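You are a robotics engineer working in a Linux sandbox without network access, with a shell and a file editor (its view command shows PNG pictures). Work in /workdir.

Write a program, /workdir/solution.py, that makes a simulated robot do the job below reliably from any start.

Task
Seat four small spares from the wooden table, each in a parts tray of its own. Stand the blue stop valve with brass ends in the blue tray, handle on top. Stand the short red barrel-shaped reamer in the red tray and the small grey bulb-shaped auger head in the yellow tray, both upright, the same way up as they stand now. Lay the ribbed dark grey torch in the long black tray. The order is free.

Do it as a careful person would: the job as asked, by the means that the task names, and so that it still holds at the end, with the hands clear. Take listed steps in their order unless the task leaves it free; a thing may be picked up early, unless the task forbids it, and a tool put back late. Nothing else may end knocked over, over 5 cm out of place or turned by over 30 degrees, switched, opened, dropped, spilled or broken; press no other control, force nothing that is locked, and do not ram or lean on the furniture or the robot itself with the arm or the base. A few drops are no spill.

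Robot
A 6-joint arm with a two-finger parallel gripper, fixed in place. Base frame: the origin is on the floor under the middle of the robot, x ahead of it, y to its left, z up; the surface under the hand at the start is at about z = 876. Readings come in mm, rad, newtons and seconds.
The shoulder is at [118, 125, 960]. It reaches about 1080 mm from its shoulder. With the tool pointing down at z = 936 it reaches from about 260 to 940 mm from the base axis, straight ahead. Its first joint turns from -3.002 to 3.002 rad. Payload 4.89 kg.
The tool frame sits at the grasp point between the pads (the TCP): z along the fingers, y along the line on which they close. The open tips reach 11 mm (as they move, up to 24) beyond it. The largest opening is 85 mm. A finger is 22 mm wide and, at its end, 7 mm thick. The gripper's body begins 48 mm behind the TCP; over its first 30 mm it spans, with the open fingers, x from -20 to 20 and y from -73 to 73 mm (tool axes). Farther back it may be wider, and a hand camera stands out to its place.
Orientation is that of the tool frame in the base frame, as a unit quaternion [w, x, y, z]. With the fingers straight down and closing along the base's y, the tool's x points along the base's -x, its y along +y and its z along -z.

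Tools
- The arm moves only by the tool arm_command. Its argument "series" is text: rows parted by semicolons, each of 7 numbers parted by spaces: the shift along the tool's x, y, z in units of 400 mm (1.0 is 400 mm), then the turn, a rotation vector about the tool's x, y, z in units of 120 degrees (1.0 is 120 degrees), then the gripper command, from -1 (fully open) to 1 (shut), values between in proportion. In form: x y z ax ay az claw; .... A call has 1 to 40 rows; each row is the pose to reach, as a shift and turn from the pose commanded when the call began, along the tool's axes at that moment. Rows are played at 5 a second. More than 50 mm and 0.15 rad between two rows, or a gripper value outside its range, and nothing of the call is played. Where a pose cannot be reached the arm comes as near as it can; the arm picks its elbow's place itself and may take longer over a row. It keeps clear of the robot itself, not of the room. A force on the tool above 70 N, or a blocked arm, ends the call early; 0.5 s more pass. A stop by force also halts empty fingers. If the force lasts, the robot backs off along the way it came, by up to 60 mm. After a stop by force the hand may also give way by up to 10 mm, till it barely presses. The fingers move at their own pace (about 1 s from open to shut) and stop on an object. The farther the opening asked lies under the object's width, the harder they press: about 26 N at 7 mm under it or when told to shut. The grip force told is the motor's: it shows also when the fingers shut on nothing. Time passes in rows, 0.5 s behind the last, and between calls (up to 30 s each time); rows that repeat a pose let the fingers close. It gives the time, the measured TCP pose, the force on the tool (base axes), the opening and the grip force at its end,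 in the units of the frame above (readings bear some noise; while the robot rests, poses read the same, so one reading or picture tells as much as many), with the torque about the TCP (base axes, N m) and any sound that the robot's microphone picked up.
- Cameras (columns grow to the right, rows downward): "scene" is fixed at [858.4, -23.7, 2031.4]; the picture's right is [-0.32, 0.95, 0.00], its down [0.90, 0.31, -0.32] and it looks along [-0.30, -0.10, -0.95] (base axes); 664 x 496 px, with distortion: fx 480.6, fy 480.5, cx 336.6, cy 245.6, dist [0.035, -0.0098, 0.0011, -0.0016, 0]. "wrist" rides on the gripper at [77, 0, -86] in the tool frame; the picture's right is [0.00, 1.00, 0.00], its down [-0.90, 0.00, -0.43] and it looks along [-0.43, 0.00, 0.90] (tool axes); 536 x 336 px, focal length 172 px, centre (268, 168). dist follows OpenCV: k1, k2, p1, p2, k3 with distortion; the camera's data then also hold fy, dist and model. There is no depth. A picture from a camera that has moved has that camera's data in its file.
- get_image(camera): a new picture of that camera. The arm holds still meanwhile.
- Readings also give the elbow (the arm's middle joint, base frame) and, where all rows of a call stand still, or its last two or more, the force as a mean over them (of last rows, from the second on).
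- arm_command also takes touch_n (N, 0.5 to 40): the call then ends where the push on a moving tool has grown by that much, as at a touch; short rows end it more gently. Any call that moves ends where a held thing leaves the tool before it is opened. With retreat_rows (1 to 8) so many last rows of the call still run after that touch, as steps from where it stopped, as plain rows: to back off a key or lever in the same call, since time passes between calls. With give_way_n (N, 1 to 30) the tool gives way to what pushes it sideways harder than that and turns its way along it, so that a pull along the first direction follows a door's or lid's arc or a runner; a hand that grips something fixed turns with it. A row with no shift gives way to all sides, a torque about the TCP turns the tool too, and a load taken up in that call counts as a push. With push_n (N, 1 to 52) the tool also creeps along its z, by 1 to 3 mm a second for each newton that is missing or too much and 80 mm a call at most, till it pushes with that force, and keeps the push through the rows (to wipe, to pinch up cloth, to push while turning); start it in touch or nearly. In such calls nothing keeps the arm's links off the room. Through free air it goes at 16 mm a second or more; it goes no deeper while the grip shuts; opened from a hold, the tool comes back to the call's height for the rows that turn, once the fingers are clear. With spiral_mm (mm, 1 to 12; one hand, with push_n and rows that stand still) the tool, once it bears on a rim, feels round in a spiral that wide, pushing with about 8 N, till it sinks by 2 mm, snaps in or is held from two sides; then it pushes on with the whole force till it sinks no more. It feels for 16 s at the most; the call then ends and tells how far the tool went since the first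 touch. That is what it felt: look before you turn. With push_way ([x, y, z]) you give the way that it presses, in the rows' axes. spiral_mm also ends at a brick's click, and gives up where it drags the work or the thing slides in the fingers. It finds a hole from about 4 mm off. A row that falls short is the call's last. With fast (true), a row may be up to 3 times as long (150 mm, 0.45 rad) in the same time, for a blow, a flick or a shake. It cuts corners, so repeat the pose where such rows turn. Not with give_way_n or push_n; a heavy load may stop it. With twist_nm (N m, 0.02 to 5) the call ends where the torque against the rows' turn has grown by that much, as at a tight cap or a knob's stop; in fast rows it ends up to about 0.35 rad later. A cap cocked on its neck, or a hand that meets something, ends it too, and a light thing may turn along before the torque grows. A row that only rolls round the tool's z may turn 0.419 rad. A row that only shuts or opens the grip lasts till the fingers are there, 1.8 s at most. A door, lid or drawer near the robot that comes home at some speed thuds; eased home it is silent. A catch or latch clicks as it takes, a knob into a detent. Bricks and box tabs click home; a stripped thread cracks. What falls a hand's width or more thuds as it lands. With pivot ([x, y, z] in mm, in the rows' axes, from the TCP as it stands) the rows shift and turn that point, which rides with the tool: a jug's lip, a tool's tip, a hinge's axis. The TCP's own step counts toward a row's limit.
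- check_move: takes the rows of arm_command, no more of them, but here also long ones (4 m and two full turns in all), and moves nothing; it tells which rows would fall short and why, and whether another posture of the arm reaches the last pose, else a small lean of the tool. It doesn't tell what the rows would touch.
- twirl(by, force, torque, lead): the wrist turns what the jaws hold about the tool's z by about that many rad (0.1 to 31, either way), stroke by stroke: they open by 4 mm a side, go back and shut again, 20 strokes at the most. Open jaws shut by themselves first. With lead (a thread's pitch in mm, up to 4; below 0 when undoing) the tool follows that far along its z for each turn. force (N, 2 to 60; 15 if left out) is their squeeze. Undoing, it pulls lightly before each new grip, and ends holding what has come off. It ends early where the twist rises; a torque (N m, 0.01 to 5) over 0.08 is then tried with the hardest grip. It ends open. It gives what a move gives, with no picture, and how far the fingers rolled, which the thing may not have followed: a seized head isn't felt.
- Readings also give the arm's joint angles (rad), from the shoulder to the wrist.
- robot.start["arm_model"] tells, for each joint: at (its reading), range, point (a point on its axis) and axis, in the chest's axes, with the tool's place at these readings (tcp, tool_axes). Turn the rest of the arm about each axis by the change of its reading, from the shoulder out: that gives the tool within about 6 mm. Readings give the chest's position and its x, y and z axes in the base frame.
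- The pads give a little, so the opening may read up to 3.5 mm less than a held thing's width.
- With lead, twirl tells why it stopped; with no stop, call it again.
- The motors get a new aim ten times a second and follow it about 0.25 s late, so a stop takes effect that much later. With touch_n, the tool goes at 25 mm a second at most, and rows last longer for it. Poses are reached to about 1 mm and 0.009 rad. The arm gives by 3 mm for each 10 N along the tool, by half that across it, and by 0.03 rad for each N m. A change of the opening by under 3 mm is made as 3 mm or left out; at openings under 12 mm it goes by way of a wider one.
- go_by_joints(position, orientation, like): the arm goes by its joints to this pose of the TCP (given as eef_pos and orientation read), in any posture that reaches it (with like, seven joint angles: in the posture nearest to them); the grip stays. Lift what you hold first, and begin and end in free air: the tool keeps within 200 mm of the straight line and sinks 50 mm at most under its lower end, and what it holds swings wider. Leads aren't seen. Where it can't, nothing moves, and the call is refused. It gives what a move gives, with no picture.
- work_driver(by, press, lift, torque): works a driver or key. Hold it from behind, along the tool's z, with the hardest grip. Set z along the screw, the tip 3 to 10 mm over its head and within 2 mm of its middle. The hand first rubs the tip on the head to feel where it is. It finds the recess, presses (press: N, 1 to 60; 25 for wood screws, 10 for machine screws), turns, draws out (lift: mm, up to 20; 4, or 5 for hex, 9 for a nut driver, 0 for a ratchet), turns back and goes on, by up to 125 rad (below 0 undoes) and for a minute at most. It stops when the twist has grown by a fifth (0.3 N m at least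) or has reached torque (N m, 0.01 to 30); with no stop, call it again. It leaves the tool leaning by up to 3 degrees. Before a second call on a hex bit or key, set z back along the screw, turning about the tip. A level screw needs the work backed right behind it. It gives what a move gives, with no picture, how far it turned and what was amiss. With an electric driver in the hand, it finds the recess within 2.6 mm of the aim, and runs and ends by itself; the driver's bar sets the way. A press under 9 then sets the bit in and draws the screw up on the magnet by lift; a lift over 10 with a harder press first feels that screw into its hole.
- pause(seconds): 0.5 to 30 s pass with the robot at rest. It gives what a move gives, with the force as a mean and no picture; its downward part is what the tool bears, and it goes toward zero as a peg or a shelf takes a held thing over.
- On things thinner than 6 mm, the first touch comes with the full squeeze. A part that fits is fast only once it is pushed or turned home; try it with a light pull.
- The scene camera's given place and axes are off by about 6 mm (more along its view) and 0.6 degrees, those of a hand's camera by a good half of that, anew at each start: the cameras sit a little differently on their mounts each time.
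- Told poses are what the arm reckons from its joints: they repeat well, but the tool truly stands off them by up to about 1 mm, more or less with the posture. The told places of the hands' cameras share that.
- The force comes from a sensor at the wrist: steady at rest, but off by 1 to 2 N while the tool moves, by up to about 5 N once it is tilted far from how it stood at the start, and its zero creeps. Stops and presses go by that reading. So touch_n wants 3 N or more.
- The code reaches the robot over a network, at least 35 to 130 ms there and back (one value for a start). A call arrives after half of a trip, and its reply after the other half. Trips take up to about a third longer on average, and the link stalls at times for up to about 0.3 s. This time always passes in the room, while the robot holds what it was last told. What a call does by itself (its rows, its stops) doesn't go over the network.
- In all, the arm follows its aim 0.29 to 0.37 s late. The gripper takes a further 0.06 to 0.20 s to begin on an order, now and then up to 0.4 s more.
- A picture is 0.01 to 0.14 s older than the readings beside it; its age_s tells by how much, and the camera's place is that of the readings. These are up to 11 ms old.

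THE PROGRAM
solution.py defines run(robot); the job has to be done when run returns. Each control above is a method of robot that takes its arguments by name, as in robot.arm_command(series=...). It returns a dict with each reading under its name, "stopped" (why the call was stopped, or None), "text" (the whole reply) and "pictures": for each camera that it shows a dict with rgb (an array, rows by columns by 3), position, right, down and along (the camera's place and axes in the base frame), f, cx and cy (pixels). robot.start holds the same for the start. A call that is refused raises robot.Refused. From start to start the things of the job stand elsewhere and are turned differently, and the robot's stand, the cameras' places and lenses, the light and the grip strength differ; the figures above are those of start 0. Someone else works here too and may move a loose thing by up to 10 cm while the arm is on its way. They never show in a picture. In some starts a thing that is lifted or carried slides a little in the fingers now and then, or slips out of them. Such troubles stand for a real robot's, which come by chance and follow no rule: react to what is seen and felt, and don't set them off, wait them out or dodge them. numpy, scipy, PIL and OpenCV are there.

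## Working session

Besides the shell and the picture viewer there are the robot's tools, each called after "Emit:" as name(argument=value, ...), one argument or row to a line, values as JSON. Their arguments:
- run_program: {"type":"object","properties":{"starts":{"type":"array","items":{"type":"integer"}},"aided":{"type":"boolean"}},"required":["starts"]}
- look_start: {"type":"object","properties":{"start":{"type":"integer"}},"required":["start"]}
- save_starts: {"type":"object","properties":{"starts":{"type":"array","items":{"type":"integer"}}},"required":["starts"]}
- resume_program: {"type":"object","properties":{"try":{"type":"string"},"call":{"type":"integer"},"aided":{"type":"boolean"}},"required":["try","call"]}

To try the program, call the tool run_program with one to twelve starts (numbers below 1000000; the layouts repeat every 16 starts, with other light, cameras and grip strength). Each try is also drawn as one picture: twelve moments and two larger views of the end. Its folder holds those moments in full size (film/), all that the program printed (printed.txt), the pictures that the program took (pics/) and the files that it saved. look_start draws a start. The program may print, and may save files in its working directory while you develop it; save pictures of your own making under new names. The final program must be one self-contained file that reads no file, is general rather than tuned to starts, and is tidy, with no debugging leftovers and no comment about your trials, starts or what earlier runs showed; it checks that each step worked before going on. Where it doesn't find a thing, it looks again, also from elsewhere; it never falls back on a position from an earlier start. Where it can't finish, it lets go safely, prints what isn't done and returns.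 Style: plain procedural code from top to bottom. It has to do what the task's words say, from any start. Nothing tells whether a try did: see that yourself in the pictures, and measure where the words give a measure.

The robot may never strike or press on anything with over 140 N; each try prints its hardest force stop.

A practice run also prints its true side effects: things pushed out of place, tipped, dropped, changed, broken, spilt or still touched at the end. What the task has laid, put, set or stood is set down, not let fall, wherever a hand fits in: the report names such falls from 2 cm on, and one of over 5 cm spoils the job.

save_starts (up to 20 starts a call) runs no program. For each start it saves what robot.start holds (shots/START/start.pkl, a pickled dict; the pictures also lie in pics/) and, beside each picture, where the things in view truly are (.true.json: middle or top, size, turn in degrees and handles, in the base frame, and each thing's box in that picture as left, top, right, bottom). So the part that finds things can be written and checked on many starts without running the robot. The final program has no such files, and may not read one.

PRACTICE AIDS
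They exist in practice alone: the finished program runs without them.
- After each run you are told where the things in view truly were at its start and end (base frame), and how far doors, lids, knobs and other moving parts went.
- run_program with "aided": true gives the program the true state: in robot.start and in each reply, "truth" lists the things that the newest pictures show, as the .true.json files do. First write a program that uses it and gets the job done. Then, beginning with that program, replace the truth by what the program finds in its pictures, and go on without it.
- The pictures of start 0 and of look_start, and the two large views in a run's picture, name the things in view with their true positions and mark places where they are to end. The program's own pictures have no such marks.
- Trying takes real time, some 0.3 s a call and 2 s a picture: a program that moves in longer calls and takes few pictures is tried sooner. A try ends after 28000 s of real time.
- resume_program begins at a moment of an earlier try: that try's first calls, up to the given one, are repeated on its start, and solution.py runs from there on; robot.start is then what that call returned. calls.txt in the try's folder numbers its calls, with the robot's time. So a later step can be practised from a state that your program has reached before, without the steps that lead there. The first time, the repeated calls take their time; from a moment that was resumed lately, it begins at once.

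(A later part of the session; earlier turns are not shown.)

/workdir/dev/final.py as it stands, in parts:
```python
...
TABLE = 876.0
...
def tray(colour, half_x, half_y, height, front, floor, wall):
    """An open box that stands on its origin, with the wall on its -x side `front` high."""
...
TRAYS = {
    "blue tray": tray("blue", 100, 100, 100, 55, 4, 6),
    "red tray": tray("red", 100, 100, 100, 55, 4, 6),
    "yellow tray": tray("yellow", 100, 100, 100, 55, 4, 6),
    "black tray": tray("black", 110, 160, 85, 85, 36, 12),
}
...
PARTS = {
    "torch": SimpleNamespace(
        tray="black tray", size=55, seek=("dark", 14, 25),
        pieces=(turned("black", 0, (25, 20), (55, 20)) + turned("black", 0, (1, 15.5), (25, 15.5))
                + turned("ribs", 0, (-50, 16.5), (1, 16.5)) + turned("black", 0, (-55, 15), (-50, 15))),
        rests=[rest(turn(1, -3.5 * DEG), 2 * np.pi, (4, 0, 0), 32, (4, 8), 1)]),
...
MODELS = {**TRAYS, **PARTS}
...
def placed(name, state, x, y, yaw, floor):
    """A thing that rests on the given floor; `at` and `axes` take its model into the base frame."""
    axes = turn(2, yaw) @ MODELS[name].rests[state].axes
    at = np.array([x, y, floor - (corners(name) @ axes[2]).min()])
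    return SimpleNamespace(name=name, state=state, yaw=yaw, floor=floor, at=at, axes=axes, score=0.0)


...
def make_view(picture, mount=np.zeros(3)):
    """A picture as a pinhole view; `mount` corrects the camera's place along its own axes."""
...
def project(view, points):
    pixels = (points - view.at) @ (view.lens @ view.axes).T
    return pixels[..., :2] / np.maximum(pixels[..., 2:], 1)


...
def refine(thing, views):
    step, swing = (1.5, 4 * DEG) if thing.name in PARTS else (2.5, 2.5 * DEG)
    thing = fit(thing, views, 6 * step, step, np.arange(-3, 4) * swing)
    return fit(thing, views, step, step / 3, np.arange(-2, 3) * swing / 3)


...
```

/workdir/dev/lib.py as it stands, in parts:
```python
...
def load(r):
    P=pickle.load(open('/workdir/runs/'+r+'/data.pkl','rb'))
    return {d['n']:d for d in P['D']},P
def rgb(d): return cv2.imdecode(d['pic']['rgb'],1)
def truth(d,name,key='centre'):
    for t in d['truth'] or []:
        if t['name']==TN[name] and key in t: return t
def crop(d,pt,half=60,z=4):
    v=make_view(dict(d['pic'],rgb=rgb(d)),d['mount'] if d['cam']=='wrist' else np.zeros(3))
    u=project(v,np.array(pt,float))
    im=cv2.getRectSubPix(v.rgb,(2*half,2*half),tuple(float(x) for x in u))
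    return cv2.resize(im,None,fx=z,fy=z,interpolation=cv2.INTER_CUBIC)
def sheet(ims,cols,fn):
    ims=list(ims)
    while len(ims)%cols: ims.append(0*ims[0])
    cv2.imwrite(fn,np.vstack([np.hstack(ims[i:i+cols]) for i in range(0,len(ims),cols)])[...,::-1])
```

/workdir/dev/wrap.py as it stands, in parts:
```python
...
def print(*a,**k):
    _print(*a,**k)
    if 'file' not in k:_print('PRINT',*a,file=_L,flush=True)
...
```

Emit:
run_program(
  starts=[6,7,8,9,10,11],
  aided=true,
)

```text
start 6: the program ran to its end; ended at 214 s after 126 calls; force stops 0; side effects: spare bulb head tipped; spout reamer tipped; blue stop valve tipped; blue stop valve was dropped, not set down; spare bulb head was dropped, not set down; spout reamer was dropped, not set down; picture: runs/008_start6/film.png
truly, at the start (base frame, mm): blue stop valve middle [887.0, -19.0, 908.0], turned -127.0 degrees; 25 mm weld cap bin top [420.0, -130.0, 880.0], turned -90.0 degrees; hand reamer middle [872.0, 89.0, 901.0], turned -139.0 degrees; 25 mm weld bend bin top [420.0, 110.0, 880.0], turned -90.0 degrees; auger head middle [582.0, -135.0, 910.0], turned -128.0 degrees; 15 mm brass cap bin top [670.0, -370.0, 880.0], turned -90.0 degrees; inspection torch middle [713.0, -588.0, 895.0], turned -130.0 degrees; black accessory tray top [430.0, -450.0, 912.0], turned -90.0 degrees; twenty-five mm weld cap bin middle [420.0, -130.0, 926.0], turned -90.0 degrees; twenty-five mm weld bend bin middle [420.0, 110.0, 926.0], turned -90.0 degrees
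truly, at the end (base frame, mm): blue stop valve middle [701.0, -106.0, 897.0], turned -24.0 degrees; 25 mm weld cap bin top [416.0, -131.0, 880.0], turned -90.0 degrees; hand reamer middle [458.0, 44.0, 906.0], turned -18.0 degrees; 25 mm weld bend bin top [421.0, 110.0, 880.0], turned -90.0 degrees; auger head middle [616.0, -349.0, 896.0], turned 6.0 degrees; 15 mm brass cap bin top [670.0, -370.0, 880.0], turned -90.0 degrees; inspection torch middle [491.0, -450.0, 931.0], turned -103.0 degrees; black accessory tray top [430.0, -450.0, 912.0], turned -90.0 degrees; black accessory tray middle [430.0, -450.0, 918.0], turned -90.0 degrees; fifteen mm brass cap bin middle [670.0, -370.0, 926.0], turned -90.0 degrees; coiled test lead middle [623.0, -674.0, 878.0]; battery tester test key middle [627.0, -785.0, 943.0], slid to -0.0 (shut 0.0, open 5.0); twenty-five mm weld cap bin middle [416.0, -131.0, 926.0], turned -90.0 degrees; drain gun trigger middle [813.0, -635.0, 976.0], slid to -0.0 (shut 0.0, open 5.0); battery tester middle [645.0, -840.0, 906.0], turned -98.0 degrees
truly, parts that move: pipe wrench hook jaw slides from -18 (shut) to 20 (open) mm: 0 at the start, 0 to 0 on the way, 0 at the end; stop valve knob turns from 0 (shut) to 90 (open) degrees: 0 at the start, 0 to 3.1 on the way, 3.1 at the end; drain gun trigger slides from 0 (shut) to 5 (open) mm: -0 at the start, -0 to -0 on the way, -0 at the end; drain gun drum turns from 0 (shut) to 360 (open) degrees: -0 at the start, -0 to -0 on the way, -0 at the end; battery tester test key slides from 0 (shut) to 5 (open) mm: -0 at the start, -0 to -0 on the way, -0 at the end; steel tool box right latch turns from 0 (shut) to 170 (open) degrees: 170 at the start, 170 to 170 on the way, 170 at the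 end; hand tube bender arm turns from 0 (shut) to 170 (open) degrees: 0 at the start, 0 to 0 on the way, 0 at the end; black listening case right latch turns from 0 (shut) to 170 (open) degrees: 170 at the start, 170 to 170 on the way, 170 at the end
auger head from [-33.  85.] -> [-54.  21. 896.] tilt 108
valve from [101.  23.] -> [281.  24. 897.] tilt 97
reamer from [76. -4.] -> [ 38. -66. 906.] tilt 90
torch from [ 79. -39.] -> [ 61.   0. 931.] tilt 54

start 7: the program ran to its end; ended at 247 s after 151 calls; force stops 0; side effects: spare bulb head tipped; spout reamer tipped; blue stop valve tipped; blue stop valve was dropped, not set down; spout reamer was dropped, not set down; spare bulb head was dropped, not set down; picture: runs/008_start7/film.png
truly, at the start (base frame, mm): blue stop valve middle [916.0, 50.0, 908.0], turned 97.0 degrees; 25 mm weld cap bin top [420.0, -80.0, 880.0], turned -90.0 degrees; hand reamer middle [911.0, 165.0, 901.0], turned 16.0 degrees; 25 mm weld bend bin top [420.0, 160.0, 880.0], turned -90.0 degrees; auger head middle [669.0, -109.0, 910.0], turned -160.0 degrees; 15 mm brass cap bin top [670.0, -320.0, 880.0], turned -90.0 degrees; inspection torch middle [713.0, -538.0, 895.0], turned -130.0 degrees; black accessory tray top [430.0, -400.0, 912.0], turned -90.0 degrees; twenty-five mm weld bend bin middle [420.0, 160.0, 926.0], turned -90.0 degrees; battery pack middle [492.0, 514.0, 970.0], turned -114.0 degrees
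truly, at the end (base frame, mm): blue stop valve middle [615.0, -155.0, 922.0], turned -63.0 degrees; 25 mm weld cap bin top [419.0, -80.0, 880.0], turned -90.0 degrees; hand reamer middle [475.0, 156.0, 907.0], turned 90.0 degrees; 25 mm weld bend bin top [421.0, 160.0, 880.0], turned -90.0 degrees; auger head middle [670.0, -168.0, 892.0], turned -180.0 degrees; 15 mm brass cap bin top [670.0, -320.0, 880.0], turned -90.0 degrees; inspection torch middle [480.0, -418.0, 931.0], turned -92.0 degrees; black accessory tray top [430.0, -400.0, 912.0], turned -90.0 degrees; black accessory tray middle [430.0, -400.0, 918.0], turned -90.0 degrees; coiled test lead middle [623.0, -624.0, 878.0]; fifteen mm brass cap bin middle [670.0, -320.0, 926.0], turned -90.0 degrees; stop valve knob middle [635.0, -194.0, 905.0], turned to 0.5 degrees (shut 0.0, open 90.0); battery tester test key middle [627.0, -735.0, 943.0], slid to -0.0 (shut 0.0, open 5.0); twenty-five mm weld cap bin middle [419.0, -80.0, 926.0], turned -90.0 degrees; drain gun trigger middle [813.0, -585.0, 976.0], slid to -0.0 (shut 0.0, open 5.0); battery tester middle [645.0, -790.0, 906.0], turned -98.0 degrees
truly, parts that move: pipe wrench hook jaw slides from -18 (shut) to 20 (open) mm: 0 at the start, 0 to 0 on the way, 0 at the end; drain gun trigger slides from 0 (shut) to 5 (open) mm: -0 at the start, -0 to -0 on the way, -0 at the end; battery tester test key slides from 0 (shut) to 5 (open) mm: -0 at the start, -0 to -0 on the way, -0 at the end; drain gun drum turns from 0 (shut) to 360 (open) degrees: -0 at the start, -0 to -0 on the way, -0 at the end; steel tool box right latch turns from 0 (shut) to 170 (open) degrees: 170 at the start, 170 to 170 on the way, 170 at the end; stop valve knob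 turns from 0 (shut) to 90 (open) degrees: -0 at the start, -0 to 2.7 on the way, 0.5 at the end; hand tube bender arm turns from 0 (shut) to 170 (open) degrees: 0 at the start, 0 to 0 on the way, 0 at the end; black listening case right latch turns from 0 (shut) to 170 (open) degrees: 170 at the start, 170 to 170 on the way, 170 at the end
auger head from [-0. 99.] -> [  0. 152. 892.] tilt 108
valve it slipped out of the fingers [920.  54. 908.] 0
valve it slipped out of the fingers [900.  66. 908.] 0
valve from [109.  33.] -> [195. -75. 922.] tilt 111
reamer from [94.  1.] -> [ 55.  -4. 907.] tilt 90
torch from [ 76. -38.] -> [ 50. -18. 931.] tilt 18

start 8: the program ran to its end; ended at 205 s after 122 calls; force stops 0; side effects: spare bulb head tipped; spout reamer tipped; blue stop valve tipped; blue stop valve was dropped, not set down; spout reamer was dropped, not set down; spare bulb head was dropped, not set down; picture: runs/008_start8/film.png
truly, at the start (base frame, mm): blue stop valve middle [915.0, -100.0, 908.0], turned -90.0 degrees; 25 mm weld cap bin top [420.0, -130.0, 880.0], turned -90.0 degrees; hand reamer middle [876.0, 77.0, 901.0], turned -125.0 degrees; 25 mm weld bend bin top [420.0, 110.0, 880.0], turned -90.0 degrees; auger head middle [624.0, -45.0, 910.0], turned -52.0 degrees; 15 mm brass cap bin top [670.0, -370.0, 880.0], turned -90.0 degrees; inspection torch middle [713.0, -588.0, 895.0], turned -130.0 degrees; black accessory tray top [430.0, -450.0, 912.0], turned -90.0 degrees; twenty-five mm weld bend bin middle [420.0, 110.0, 926.0], turned -90.0 degrees; leaflet middle [645.0, 155.0, 876.0], its own corners [[569.0, 32.0, 876.0], [729.0, 38.0, 876.0], [721.0, 278.0, 876.0], [561.0, 272.0, 876.0]], 100%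 lying open; twenty-five mm weld cap bin middle [420.0, -130.0, 926.0], turned -90.0 degrees; pipe wrench middle [787.0, 149.0, 887.0], turned -82.0 degrees; pipe wrench hook jaw middle [809.0, 39.0, 887.0], slid to 0.0 (shut -18.0, open 20.0); strap wrench middle [795.0, -121.0, 890.0], turned -94.0 degrees; stop valve knob middle [915.0, -100.0, 954.0], turned to 0.0 degrees (shut 0.0, open 90.0)
truly, at the end (base frame, mm): blue stop valve middle [566.0, -109.0, 905.0], turned -91.0 degrees; 25 mm weld cap bin top [417.0, -130.0, 880.0], turned -90.0 degrees; hand reamer middle [484.0, 129.0, 907.0], turned -99.0 degrees; 25 mm weld bend bin top [420.0, 110.0, 880.0], turned -90.0 degrees; auger head middle [657.0, -215.0, 892.0], turned 155.0 degrees; 15 mm brass cap bin top [670.0, -370.0, 880.0], turned -90.0 degrees; inspection torch middle [455.0, -544.0, 931.0], turned 110.0 degrees; black accessory tray top [430.0, -450.0, 912.0], turned -90.0 degrees; black accessory tray middle [430.0, -450.0, 918.0], turned -90.0 degrees; fifteen mm brass cap bin middle [670.0, -370.0, 926.0], turned -90.0 degrees; coiled test lead middle [623.0, -674.0, 878.0]; battery tester test key middle [627.0, -785.0, 943.0], slid to -0.0 (shut 0.0, open 5.0); drain gun trigger middle [813.0, -635.0, 976.0], slid to -0.0 (shut 0.0, open 5.0); twenty-five mm weld cap bin middle [417.0, -130.0, 926.0], turned -90.0 degrees; stop valve knob middle [534.0, -108.0, 938.0], turned to 0.0 degrees (shut 0.0, open 90.0); battery tester middle [645.0, -840.0, 906.0], turned -98.0 degrees
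truly, parts that move: pipe wrench hook jaw slides from -18 (shut) to 20 (open) mm: 0 at the start, 0 to 0 on the way, 0 at the end; stop valve knob turns from 0 (shut) to 90 (open) degrees: 0 at the start, 0 to 0 on the way, 0 at the end; drain gun trigger slides from 0 (shut) to 5 (open) mm: -0 at the start, -0 to -0 on the way, -0 at the end; drain gun drum turns from 0 (shut) to 360 (open) degrees: -0 at the start, -0 to -0 on the way, -0 at the end; battery tester test key slides from 0 (shut) to 5 (open) mm: -0 at the start, -0 to -0 on the way, -0 at the end; hand tube bender arm turns from 0 (shut) to 170 (open) degrees: 0 at the start, 0 to 0 on the way, 0 at the end; black listening case right latch turns from 0 (shut) to 170 (open) degrees: 170 at the start, 170 to 170 on the way, 170 at the end; aluminium pipe wrench hook jaw slides from -24 (shut) to 28 (open) mm: 0 at the start, 0 to 0 on the way, 0 at the end
auger head from [-14.  97.] -> [-13. 155. 892.] tilt 108
valve from [111.   7.] -> [146.  21. 905.] tilt 45
reamer from [79. -6.] -> [ 64.  19. 907.] tilt 90
torch from [126. -61.] -> [ 25. -94. 931.] tilt 54

start 9: the program ran to its end; ended at 224 s after 136 calls; force stops 0; side effects: spare bulb head tipped; spout reamer tipped; blue stop valve tipped; blue stop valve was dropped, not set down; spare bulb head was dropped, not set down; spout reamer was dropped, not set down; picture: runs/008_start9/film.png
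truly, at the start (base frame, mm): blue stop valve middle [876.0, -66.0, 908.0], turned 79.0 degrees; 25 mm weld cap bin top [420.0, -130.0, 880.0], turned -90.0 degrees; hand reamer middle [911.0, 177.0, 901.0], turned 1.0 degrees; 25 mm weld bend bin top [420.0, 110.0, 880.0], turned -90.0 degrees; auger head middle [688.0, -27.0, 910.0], turned -160.0 degrees; 15 mm brass cap bin top [670.0, -370.0, 880.0], turned -90.0 degrees; inspection torch middle [713.0, -588.0, 895.0], turned -130.0 degrees; black accessory tray top [430.0, -450.0, 912.0], turned -90.0 degrees; twenty-five mm weld cap bin middle [420.0, -130.0, 926.0], turned -90.0 degrees; fifteen mm brass cap bin middle [670.0, -370.0, 926.0], turned -90.0 degrees; black accessory tray middle [430.0, -450.0, 918.0], turned -90.0 degrees; strap wrench middle [795.0, -121.0, 890.0], turned -94.0 degrees; twenty-five mm weld bend bin middle [420.0, 110.0, 926.0], turned -90.0 degrees; stop valve knob middle [876.0, -66.0, 954.0], turned to 0.0 degrees (shut 0.0, open 90.0)
truly, at the end (base frame, mm): blue stop valve middle [576.0, -240.0, 922.0], turned -163.0 degrees; 25 mm weld cap bin top [417.0, -130.0, 880.0], turned -90.0 degrees; hand reamer middle [484.0, 130.0, 907.0], turned 90.0 degrees; 25 mm weld bend bin top [421.0, 110.0, 880.0], turned -90.0 degrees; auger head middle [553.0, -182.0, 892.0], turned 177.0 degrees; 15 mm brass cap bin top [664.0, -392.0, 880.0], turned -82.0 degrees; inspection torch middle [470.0, -491.0, 931.0], turned -121.0 degrees; black accessory tray top [430.0, -450.0, 912.0], turned -90.0 degrees; black accessory tray middle [430.0, -450.0, 918.0], turned -90.0 degrees; coiled test lead middle [623.0, -674.0, 878.0]; fifteen mm brass cap bin middle [664.0, -392.0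, 926.0], turned -82.0 degrees; stop valve knob middle [534.0, -253.0, 905.0], turned to 0.1 degrees (shut 0.0, open 90.0); battery tester test key middle [627.0, -785.0, 943.0], slid to -0.0 (shut 0.0, open 5.0); twenty-five mm weld cap bin middle [417.0, -130.0, 926.0], turned -90.0 degrees; drain gun trigger middle [813.0, -635.0, 976.0], slid to -0.0 (shut 0.0, open 5.0); battery tester middle [645.0, -840.0, 906.0], turned -98.0 degrees
truly, parts that move: stop valve knob turns from 0 (shut) to 90 (open) degrees: 0 at the start, 0 to 0.1 on the way, 0.1 at the end; pipe wrench hook jaw slides from -18 (shut) to 20 (open) mm: 0 at the start, 0 to 0 on the way, 0 at the end; black listening case right latch turns from 0 (shut) to 170 (open) degrees: 170 at the start, 170 to 170 on the way, 170 at the end; aluminium pipe wrench hook jaw slides from -24 (shut) to 28 (open) mm: 0 at the start, 0 to 0 on the way, 0 at the end; hand tube bender arm turns from 0 (shut) to 170 (open) degrees: 0 at the start, 0 to 0 on the way, 0 at the end; drain gun drum turns from 0 (shut) to 360 (open) degrees: -0 at the start, -0 to -0 on the way, -0 at the end; drain gun trigger slides from 0 (shut) to 5 (open) mm: -0 at the start, -0 to -0 on the way, -0 at the end; battery tester test key slides from 0 (shut) to 5 (open) mm: -0 at the start, -0 to -0 on the way, -0 at the end
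auger head from [  6. 102.] -> [-117.  188.  892.] tilt 108
valve from [113.  16.] -> [ 156. -110.  922.] tilt 111
reamer from [91. 12.] -> [ 64.  20. 907.] tilt 90
torch it slipped out of the fingers [ 715. -587.  895.] 18
torch from [110. -53.] -> [ 65. -61. 953.] tilt 30

start 10: the program ran to its end; ended at 196 s after 122 calls; force stops 0; side effects: spare bulb head tipped; spout reamer tipped; blue stop valve tipped; blue stop valve was dropped, not set down; spout reamer was dropped, not set down; spare bulb head was dropped, not set down; picture: runs/008_start10/film.png
truly, at the start (base frame, mm): blue stop valve middle [886.0, -93.0, 908.0], turned 109.0 degrees; 25 mm weld cap bin top [420.0, -130.0, 880.0], turned -90.0 degrees; hand reamer middle [863.0, 54.0, 901.0], turned 88.0 degrees; 25 mm weld bend bin top [420.0, 110.0, 880.0], turned -90.0 degrees; auger head middle [701.0, -97.0, 910.0], turned -25.0 degrees; 15 mm brass cap bin top [670.0, -370.0, 880.0], turned -90.0 degrees; inspection torch middle [713.0, -588.0, 895.0], turned -130.0 degrees; black accessory tray top [430.0, -450.0, 912.0], turned -90.0 degrees; twenty-five mm weld bend bin middle [420.0, 110.0, 926.0], turned -90.0 degrees; twenty-five mm weld cap bin middle [420.0, -130.0, 926.0], turned -90.0 degrees; leaflet middle [645.0, 155.0, 876.0], its own corners [[569.0, 32.0, 876.0], [729.0, 38.0, 876.0], [721.0, 278.0, 876.0], [561.0, 272.0, 876.0]], 100% lying open; pipe wrench middle [787.0, 149.0, 887.0], turned -82.0 degrees; battery pack middle [492.0, 464.0, 970.0], turned -114.0 degrees
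truly, at the end (base frame, mm): blue stop valve middle [409.0, -87.0, 909.0], turned -102.0 degrees; 25 mm weld cap bin top [423.0, -127.0, 880.0], turned -90.0 degrees; hand reamer middle [549.0, 113.0, 903.0], turned 88.0 degrees; 25 mm weld bend bin top [420.0, 110.0, 880.0], turned -90.0 degrees; auger head middle [647.0, -336.0, 896.0], turned 8.0 degrees; 15 mm brass cap bin top [670.0, -371.0, 880.0], turned -90.0 degrees; inspection torch middle [464.0, -435.0, 931.0], turned -118.0 degrees; black accessory tray top [430.0, -450.0, 912.0], turned -90.0 degrees; black accessory tray middle [430.0, -450.0, 918.0], turned -90.0 degrees; fifteen mm brass cap bin middle [670.0, -371.0, 926.0], turned -90.0 degrees; twenty-five mm weld cap bin middle [423.0, -127.0, 926.0], turned -90.0 degrees; coiled test lead middle [623.0, -674.0, 878.0]; drain gun trigger middle [813.0, -635.0, 976.0], slid to -0.0 (shut 0.0, open 5.0); strap wrench middle [795.0, -121.0, 890.0], turned -94.0 degrees
truly, parts that move: pipe wrench hook jaw slides from -18 (shut) to 20 (open) mm: 0 at the start, 0 to 0 on the way, 0 at the end; stop valve knob turns from 0 (shut) to 90 (open) degrees: -0 at the start, -0 to 0.3 on the way, 0.3 at the end; drain gun trigger slides from 0 (shut) to 5 (open) mm: -0 at the start, -0 to -0 on the way, -0 at the end; drain gun drum turns from 0 (shut) to 360 (open) degrees: -0 at the start, -0 to -0 on the way, -0 at the end; steel tool box left latch turns from 0 (shut) to 170 (open) degrees: 170 at the start, 170 to 170 on the way, 170 at the end; hand tube bender arm turns from 0 (shut) to 170 (open) degrees: 0 at the start, 0 to 0 on the way, 0 at the end; black listening case right latch turns from 0 (shut) to 170 (open) degrees: 170 at the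 start, 170 to 170 on the way, 170 at the end; aluminium pipe wrench hook jaw slides from -24 (shut) to 28 (open) mm: 0 at the start, 0 to 0 on the way, 0 at the end
auger head from [10. 88.] -> [-23.  34. 896.] tilt 108
valve from [73.  6.] -> [-11.  43. 909.] tilt 45
reamer from [111. -14.] -> [129.   3. 903.] tilt 90
torch from [ 87. -42.] -> [ 34.  15. 931.] tilt 162

start 11: the program ran to its end; ended at 197 s after 122 calls; force stops 0; side effects: spare bulb head tipped; blue stop valve tipped; spare bulb head was dropped, not set down; blue stop valve was dropped, not set down; hand lamp was dropped, not set down; blue stop valve was let fall 9 cm into its place; picture: runs/008_start11/film.png
truly, at the start (base frame, mm): blue stop valve middle [914.0, -18.0, 908.0], turned -89.0 degrees; 25 mm weld cap bin top [420.0, -130.0, 880.0], turned -90.0 degrees; hand reamer middle [866.0, 247.0, 901.0], turned -1.0 degrees; 25 mm weld bend bin top [420.0, 110.0, 880.0], turned -90.0 degrees; auger head middle [698.0, -31.0, 910.0], turned 46.0 degrees; 15 mm brass cap bin top [670.0, -370.0, 880.0], turned -90.0 degrees; inspection torch middle [713.0, -588.0, 895.0], turned -130.0 degrees; black accessory tray top [430.0, -450.0, 912.0], turned -90.0 degrees; twenty-five mm weld bend bin middle [420.0, 110.0, 926.0], turned -90.0 degrees; battery pack middle [492.0, 464.0, 970.0], turned -114.0 degrees; cordless deburrer middle [515.0, 516.0, 919.0], turned -114.0 degrees; leaflet middle [645.0, 155.0, 876.0], its own corners [[569.0, 32.0, 876.0], [729.0, 38.0, 876.0], [721.0, 278.0, 876.0], [561.0, 272.0, 876.0]], 100% lying open; cordless deburrer trigger middle [526.0, 540.0, 956.0], slid to -0.0 (shut 0.0, open 5.0); twenty-five mm weld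 cap bin middle [420.0, -130.0, 926.0], turned -90.0 degrees
truly, at the end (base frame, mm): blue stop valve middle [485.0, -108.0, 909.0], turned -89.0 degrees; 25 mm weld cap bin top [419.0, -131.0, 880.0], turned -90.0 degrees; hand reamer middle [518.0, 141.0, 1001.0], turned -59.0 degrees; 25 mm weld bend bin top [420.0, 110.0, 880.0], turned -90.0 degrees; auger head middle [680.0, -347.0, 896.0], turned -23.0 degrees; 15 mm brass cap bin top [670.0, -370.0, 880.0], turned -90.0 degrees; inspection torch middle [459.0, -530.0, 931.0], turned 108.0 degrees; black accessory tray top [430.0, -450.0, 912.0], turned -90.0 degrees; black accessory tray middle [430.0, -450.0, 918.0], turned -90.0 degrees; fifteen mm brass cap bin middle [670.0, -370.0, 926.0], turned -90.0 degrees; coiled test lead middle [623.0, -674.0, 878.0]; battery tester test key middle [627.0, -785.0, 943.0], slid to -0.0 (shut 0.0, open 5.0); drain gun trigger middle [813.0, -635.0, 976.0], slid to -0.0 (shut 0.0, open 5.0); twenty-five mm weld cap bin middle [419.0, -131.0, 926.0], turned -90.0 degrees; stop valve knob middle [452.0, -109.0, 941.0], turned to 0.0 degrees (shut 0.0, open 90.0); battery tester middle [645.0, -840.0, 906.0], turned -98.0 degrees
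truly, parts that move: cordless deburrer trigger slides from 0 (shut) to 5 (open) mm: -0 at the start, -0 to -0 on the way, -0 at the end; pipe wrench hook jaw slides from -18 (shut) to 20 (open) mm: 0 at the start, 0 to 0 on the way, 0 at the end; drain gun trigger slides from 0 (shut) to 5 (open) mm: -0 at the start, -0 to -0 on the way, -0 at the end; drain gun drum turns from 0 (shut) to 360 (open) degrees: -0 at the start, -0 to -0 on the way, -0 at the end; battery tester test key slides from 0 (shut) to 5 (open) mm: -0 at the start, -0 to -0 on the way, -0 at the end; stop valve knob turns from 0 (shut) to 90 (open) degrees: -0 at the start, -0 to -0 on the way, 0 at the end; hand tube bender arm turns from 0 (shut) to 170 (open) degrees: 0 at the start, 0 to 0 on the way, 0 at the end; black listening case right latch turns from 0 (shut) to 170 (open) degrees: 170 at the start, 170 to 170 on the way, 170 at the end
auger head from [ 7. 95.] -> [ 10.  23. 896.] tilt 108
valve from [96. 22.] -> [  90.   16. 1007.] tilt 9
reamer from [96. 30.] -> [  98.   31. 1001.] tilt 0
torch from [112. -53.] -> [ 29. -80. 931.] tilt 18
```

```bash
cd /workdir && cat > dev/t7.py <<'E'
from lib import *
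ims={k:[] for k in ('auger head','valve','reamer','torch')};cases=[]
for s in (6,7,8,9,10,11):
    r=f'008_start{s}';D,_=load(r)
    ns=[n for n,d in D.items() if d['who'].startswith('hand_view<look<_run') or d['who']=='hand_view<look']
    for i,name in enumerate(ims):
        q=ns[4*i:4*i+4];d=D[q[2]];t=truth(d,name);cases.append((r,name,q))
        im=crop(d,t['centre'],64,2);cv2.putText(im,f"{s} t{t['tilt']}",(4,16),0,0.6,(255,255,255),2);ims[name].append(im)
pickle.dump(cases,open('/workdir/dev/cases8.pkl','wb'))
sheet(sum(ims.values(),[]),6,'/workdir/dev/o.png')
E
python3 dev/t7.py
```

```text
(no output)
```

View /workdir/dev/o.png

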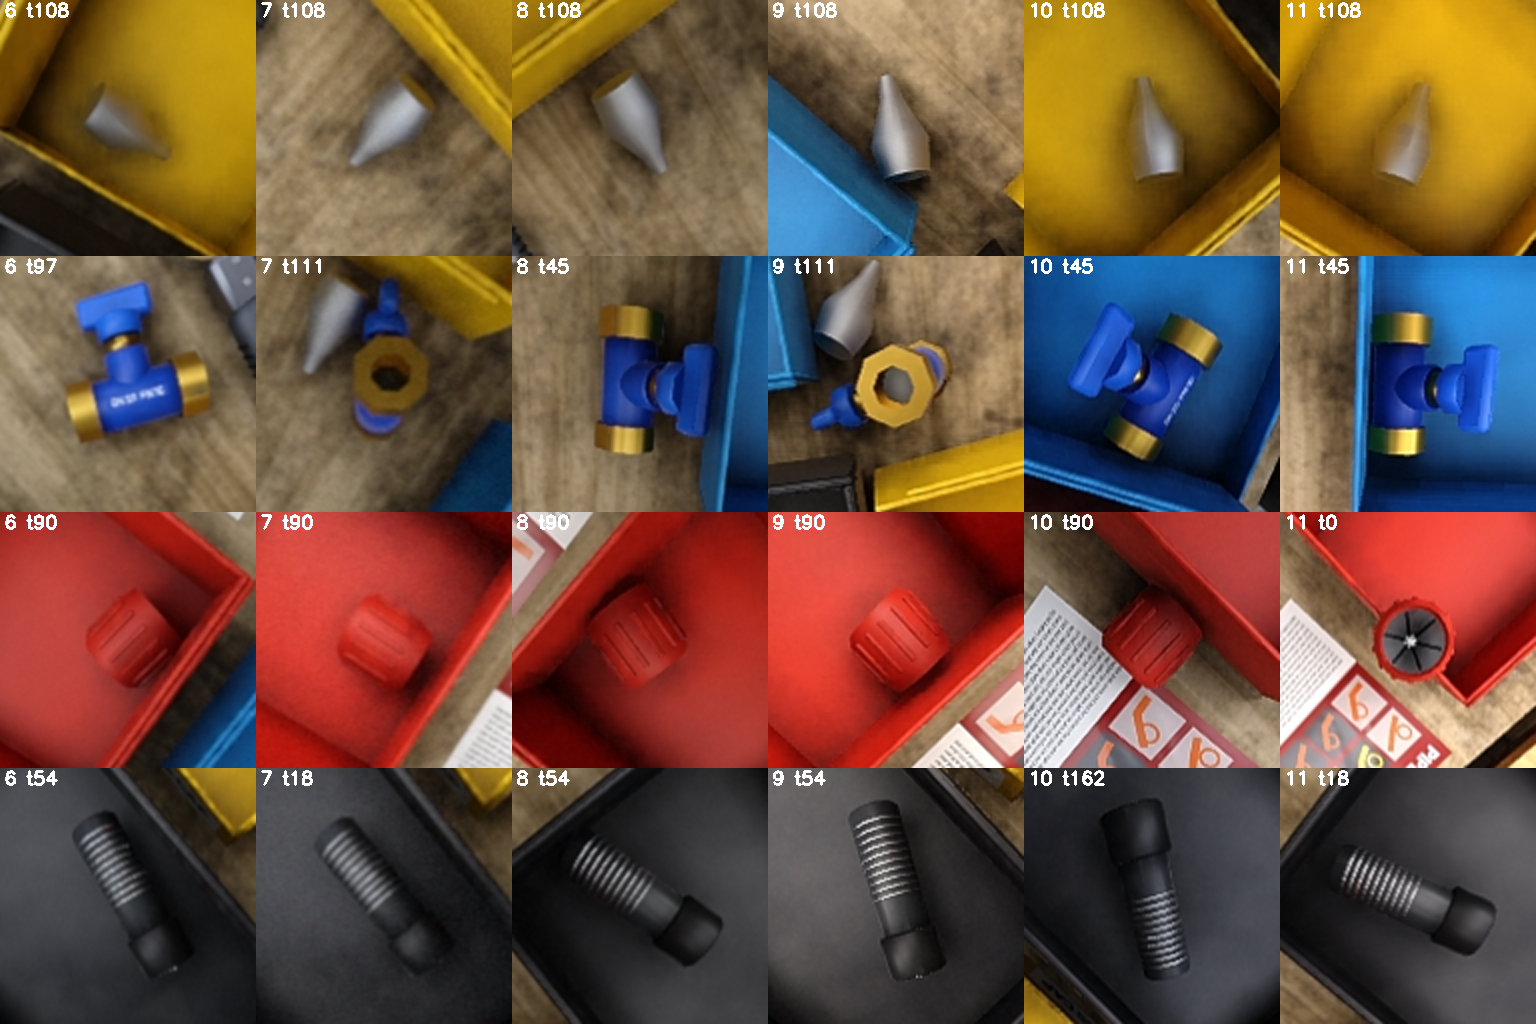

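```bash
cd /workdir && nproc && cat > dev/t7.py <<'E'
from lib import *
cases=pickle.load(open('/workdir/dev/cases8.pkl','rb'));ims=[]
for s,name,k in ((9,'auger head',2),(8,'auger head',2),(6,'valve',2),(10,'reamer',0),(6,'reamer',0),(9,'reamer',1),(8,'reamer',1),(7,'reamer',0)):
    r,_,q=[c for c in cases if c[0]==f'008_start{s}' and c[1]==name][0]
    D,_=load(r);d=D[q[k]];t=truth(d,name);ims.append(crop(d,t['centre'],48 if name=='valve' else 32,4 if name=='valve' else 6))
    print(np.array(d['pic']['position'])-t['centre'],t)
sheet(ims,4,'/workdir/dev/o.png')
E
python3 dev/t7.py
```

```text
2
[ 15.6 -15.7 239.5] {'name': 'auger head', 'centre': [553.0, -182.0, 892.0], 'size': [39.0, 39.0, 68.0], 'yaw': 177.0, 'tilt': 108, 'foot_top_z': [857.0, 927.0]}
[ 18.9 -10.2 240.4] {'name': 'auger head', 'centre': [657.0, -215.0, 892.0], 'size': [39.0, 39.0, 68.0], 'yaw': 155.0, 'tilt': 108, 'foot_top_z': [856.0, 928.0]}
[-17.   14.8 240.3] {'name': 'blue stop valve', 'centre': [701.0, -106.0, 897.0], 'size': [90.0, 43.0, 63.0], 'yaw': -24.0, 'tilt': 97, 'foot_top_z': [872.0, 922.0]}
[-31.6   0.  232.7] {'name': 'hand reamer', 'centre': [549.0, 113.0, 903.0], 'size': [51.0, 51.0, 50.0], 'yaw': 88.0, 'tilt': 90, 'foot_top_z': [867.0, 938.0]}
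[ 23.8  79.3 230.2] {'name': 'hand reamer', 'centre': [458.0, 44.0, 906.0], 'size': [51.0, 51.0, 50.0], 'yaw': -18.0, 'tilt': 90, 'foot_top_z': [880.0, 931.0]}
[ 12.1 -23.  229.7] {'name': 'hand reamer', 'centre': [484.0, 130.0, 907.0], 'size': [51.0, 51.0, 50.0], 'yaw': 90.0, 'tilt': 90, 'foot_top_z': [873.0, 940.0]}
[ -0.3 -37.5 229. ] {'name': 'hand reamer', 'centre': [484.0, 129.0, 907.0], 'size': [51.0, 51.0, 50.0], 'yaw': -99.0, 'tilt': 90, 'foot_top_z': [870.0, 943.0]}
[ 22.2  -8.1 229.3] {'name': 'hand reamer', 'centre': [475.0, 156.0, 907.0], 'size': [51.0, 51.0, 50.0], 'yaw': 90.0, 'tilt': 90, 'foot_top_z': [871.0, 942.0]}
```

View /workdir/dev/o.png

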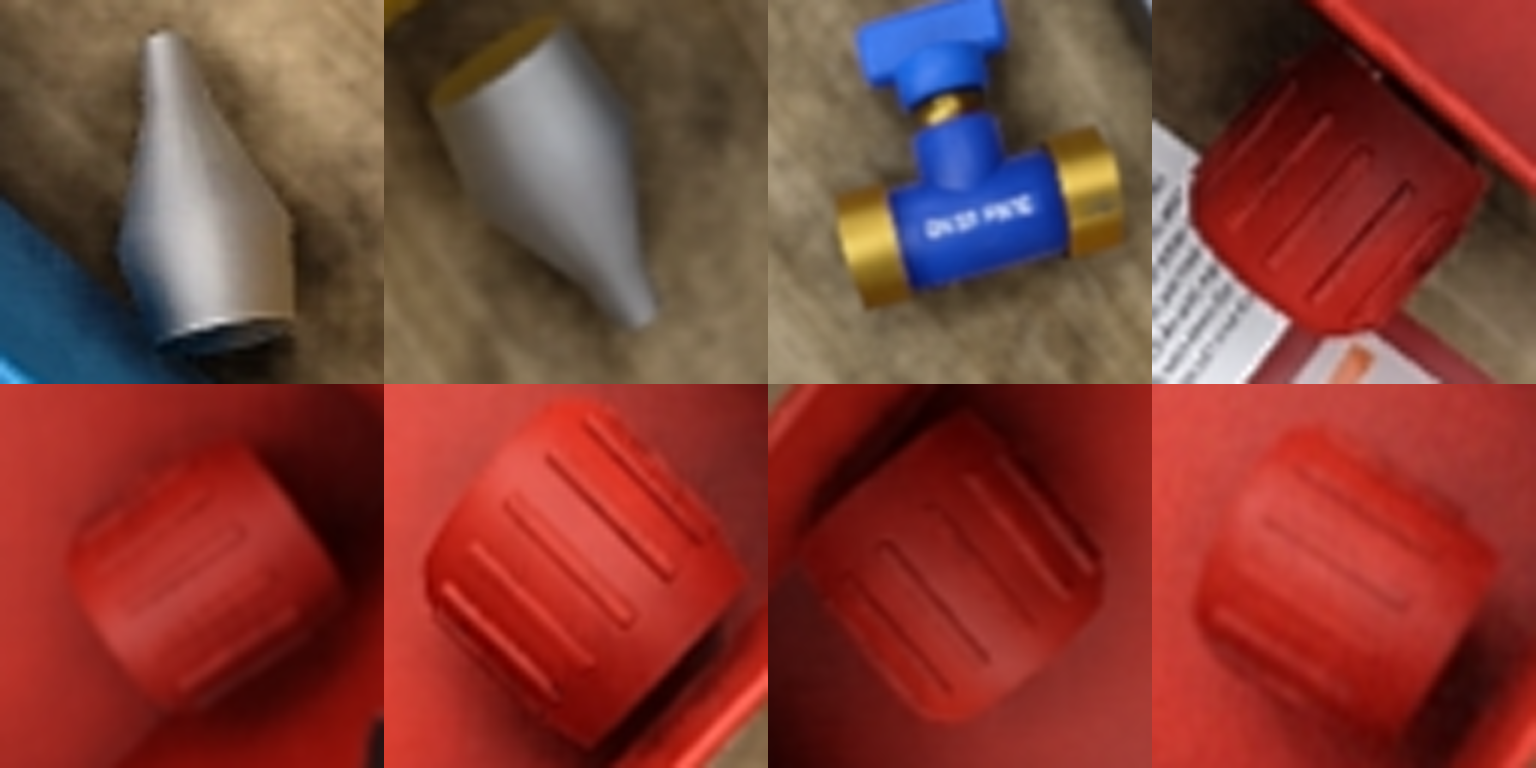

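```bash
cd /workdir && cat > dev/t7.py <<'E'
from lib import *
cases=pickle.load(open('/workdir/dev/cases8.pkl','rb'));ims=[]
for s,name,k in ((8,'reamer',2),(10,'auger head',2),(10,'torch',2),(8,'valve',2)):
    r,_,q=[c for c in cases if c[0]==f'008_start{s}' and c[1]==name][0]
    D,_=load(r);d=D[q[k]];tn=PARTS[name].tray;t=truth(d,tn,'top')
    v=make_view(dict(d['pic'],rgb=rgb(d)),d['mount']);z=1.4
    im=cv2.resize(v.rgb,None,fx=z,fy=z,interpolation=cv2.INTER_CUBIC)
    b=placed(tn,0,*t['top'][:2],0,TABLE)
    for _,p in TRAYS[tn].pieces:
        u=(project(v,p@b.axes.T+b.at)+.5)*z-.5
        for x in u: cv2.circle(im,tuple(int(round(a)) for a in x),2,(0,255,0),-1)
    ims.append(im);print(t,truth(d,tn))
sheet(ims,2,'/workdir/dev/o.png')
E
python3 dev/t7.py
```

```text
{'name': '25 mm weld bend bin', 'top': [420.0, 110.0, 880.0], 'size': [188.0, 188.0], 'yaw': -90.0} None
{'name': '15 mm brass cap bin', 'top': [670.0, -371.0, 880.0], 'size': [188.0, 188.0], 'yaw': -90.0} None
{'name': 'black accessory tray', 'top': [430.0, -450.0, 912.0], 'size': [296.0, 196.0], 'yaw': -90.0} {'name': 'black accessory tray', 'centre': [430.0, -450.0, 918.0], 'size': [320.0, 220.0, 85.0], 'yaw': -90.0, 'tilt': 0, 'foot_top_z': [876.0, 961.0]}
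{'name': '25 mm weld cap bin', 'top': [417.0, -130.0, 880.0], 'size': [188.0, 188.0], 'yaw': -90.0} None
```

View /workdir/dev/o.png

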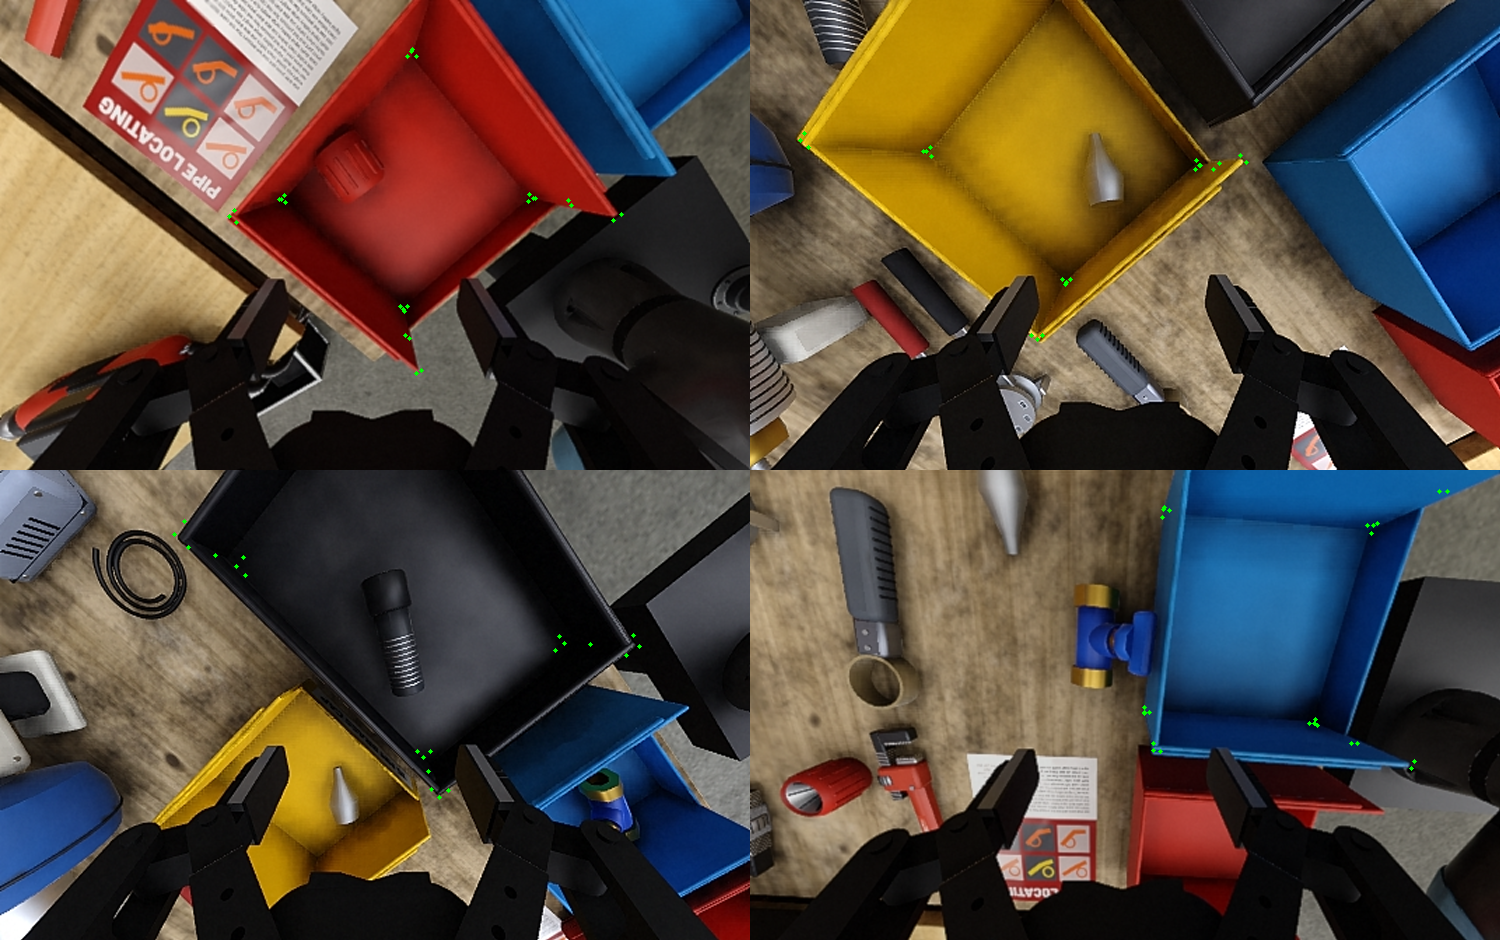

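```bash
cd /workdir && cat > dev/t8.py <<'E'
from lib import *
import itertools
cases=pickle.load(open('/workdir/dev/cases8.pkl','rb'));V=[]
for r,name,q in cases:
    D,_=load(r);d=D[q[2]];tn=PARTS[name].tray;t=truth(d,tn,'top')
    if not t or abs(t['yaw']+90)>1: continue
    V.append((tn,np.array(t['top']),[make_view(dict(D[n]['pic'],rgb=rgb(D[n])),D[n]['mount']) for n in q[2:]]))
for dh,dz in ((0,0),(-1.5,0),(-3,0),(-4,0),(-1.5,-3),(0,-3),(-3,2)):
    out={}
    for tn,c,vs in V:
        MODELS[tn]=tray('black',110+dh,160+dh,85+dz,85+dz,36,12) if tn=='black tray' else tray(tn.split()[0],100+dh,100+dh,100+dz,55,4,6)
        b=refine(placed(tn,0,c[0]+2,c[1]-2,0,TABLE),vs)
        out.setdefault(tn,[]).append((np.linalg.norm((b.at-c)[:2]),b.score))
    print(dh,dz,*[f"{k[:4]} e{np.mean(v,0)[0]:.1f} s{np.mean(v,0)[1]:.2f} |" for k,v in out.items()])
E
python3 dev/t8.py
```

```text
0 0 yell e4.8 s0.58 | blue e8.4 s0.62 | red  e5.6 s0.74 | blac e11.9 s0.68 |
-1.5 0 yell e3.8 s0.62 | blue e5.4 s0.63 | red  e7.8 s0.73 | blac e7.3 s0.70 |
-3 0 yell e2.8 s0.62 | blue e9.6 s0.64 | red  e7.2 s0.76 | blac e5.8 s0.72 |
-4 0 yell e3.6 s0.64 | blue e9.0 s0.64 | red  e6.0 s0.74 | blac e5.8 s0.72 |
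-1.5 -3 yell e6.5 s0.62 | blue e8.0 s0.63 | red  e4.2 s0.76 | blac e6.7 s0.72 |
0 -3 yell e4.9 s0.60 | blue e7.2 s0.62 | red  e8.5 s0.72 | blac e8.7 s0.70 |
-3 2 yell e3.3 s0.61 | blue e8.7 s0.64 | red  e6.4 s0.74 | blac e8.2 s0.69 |
```

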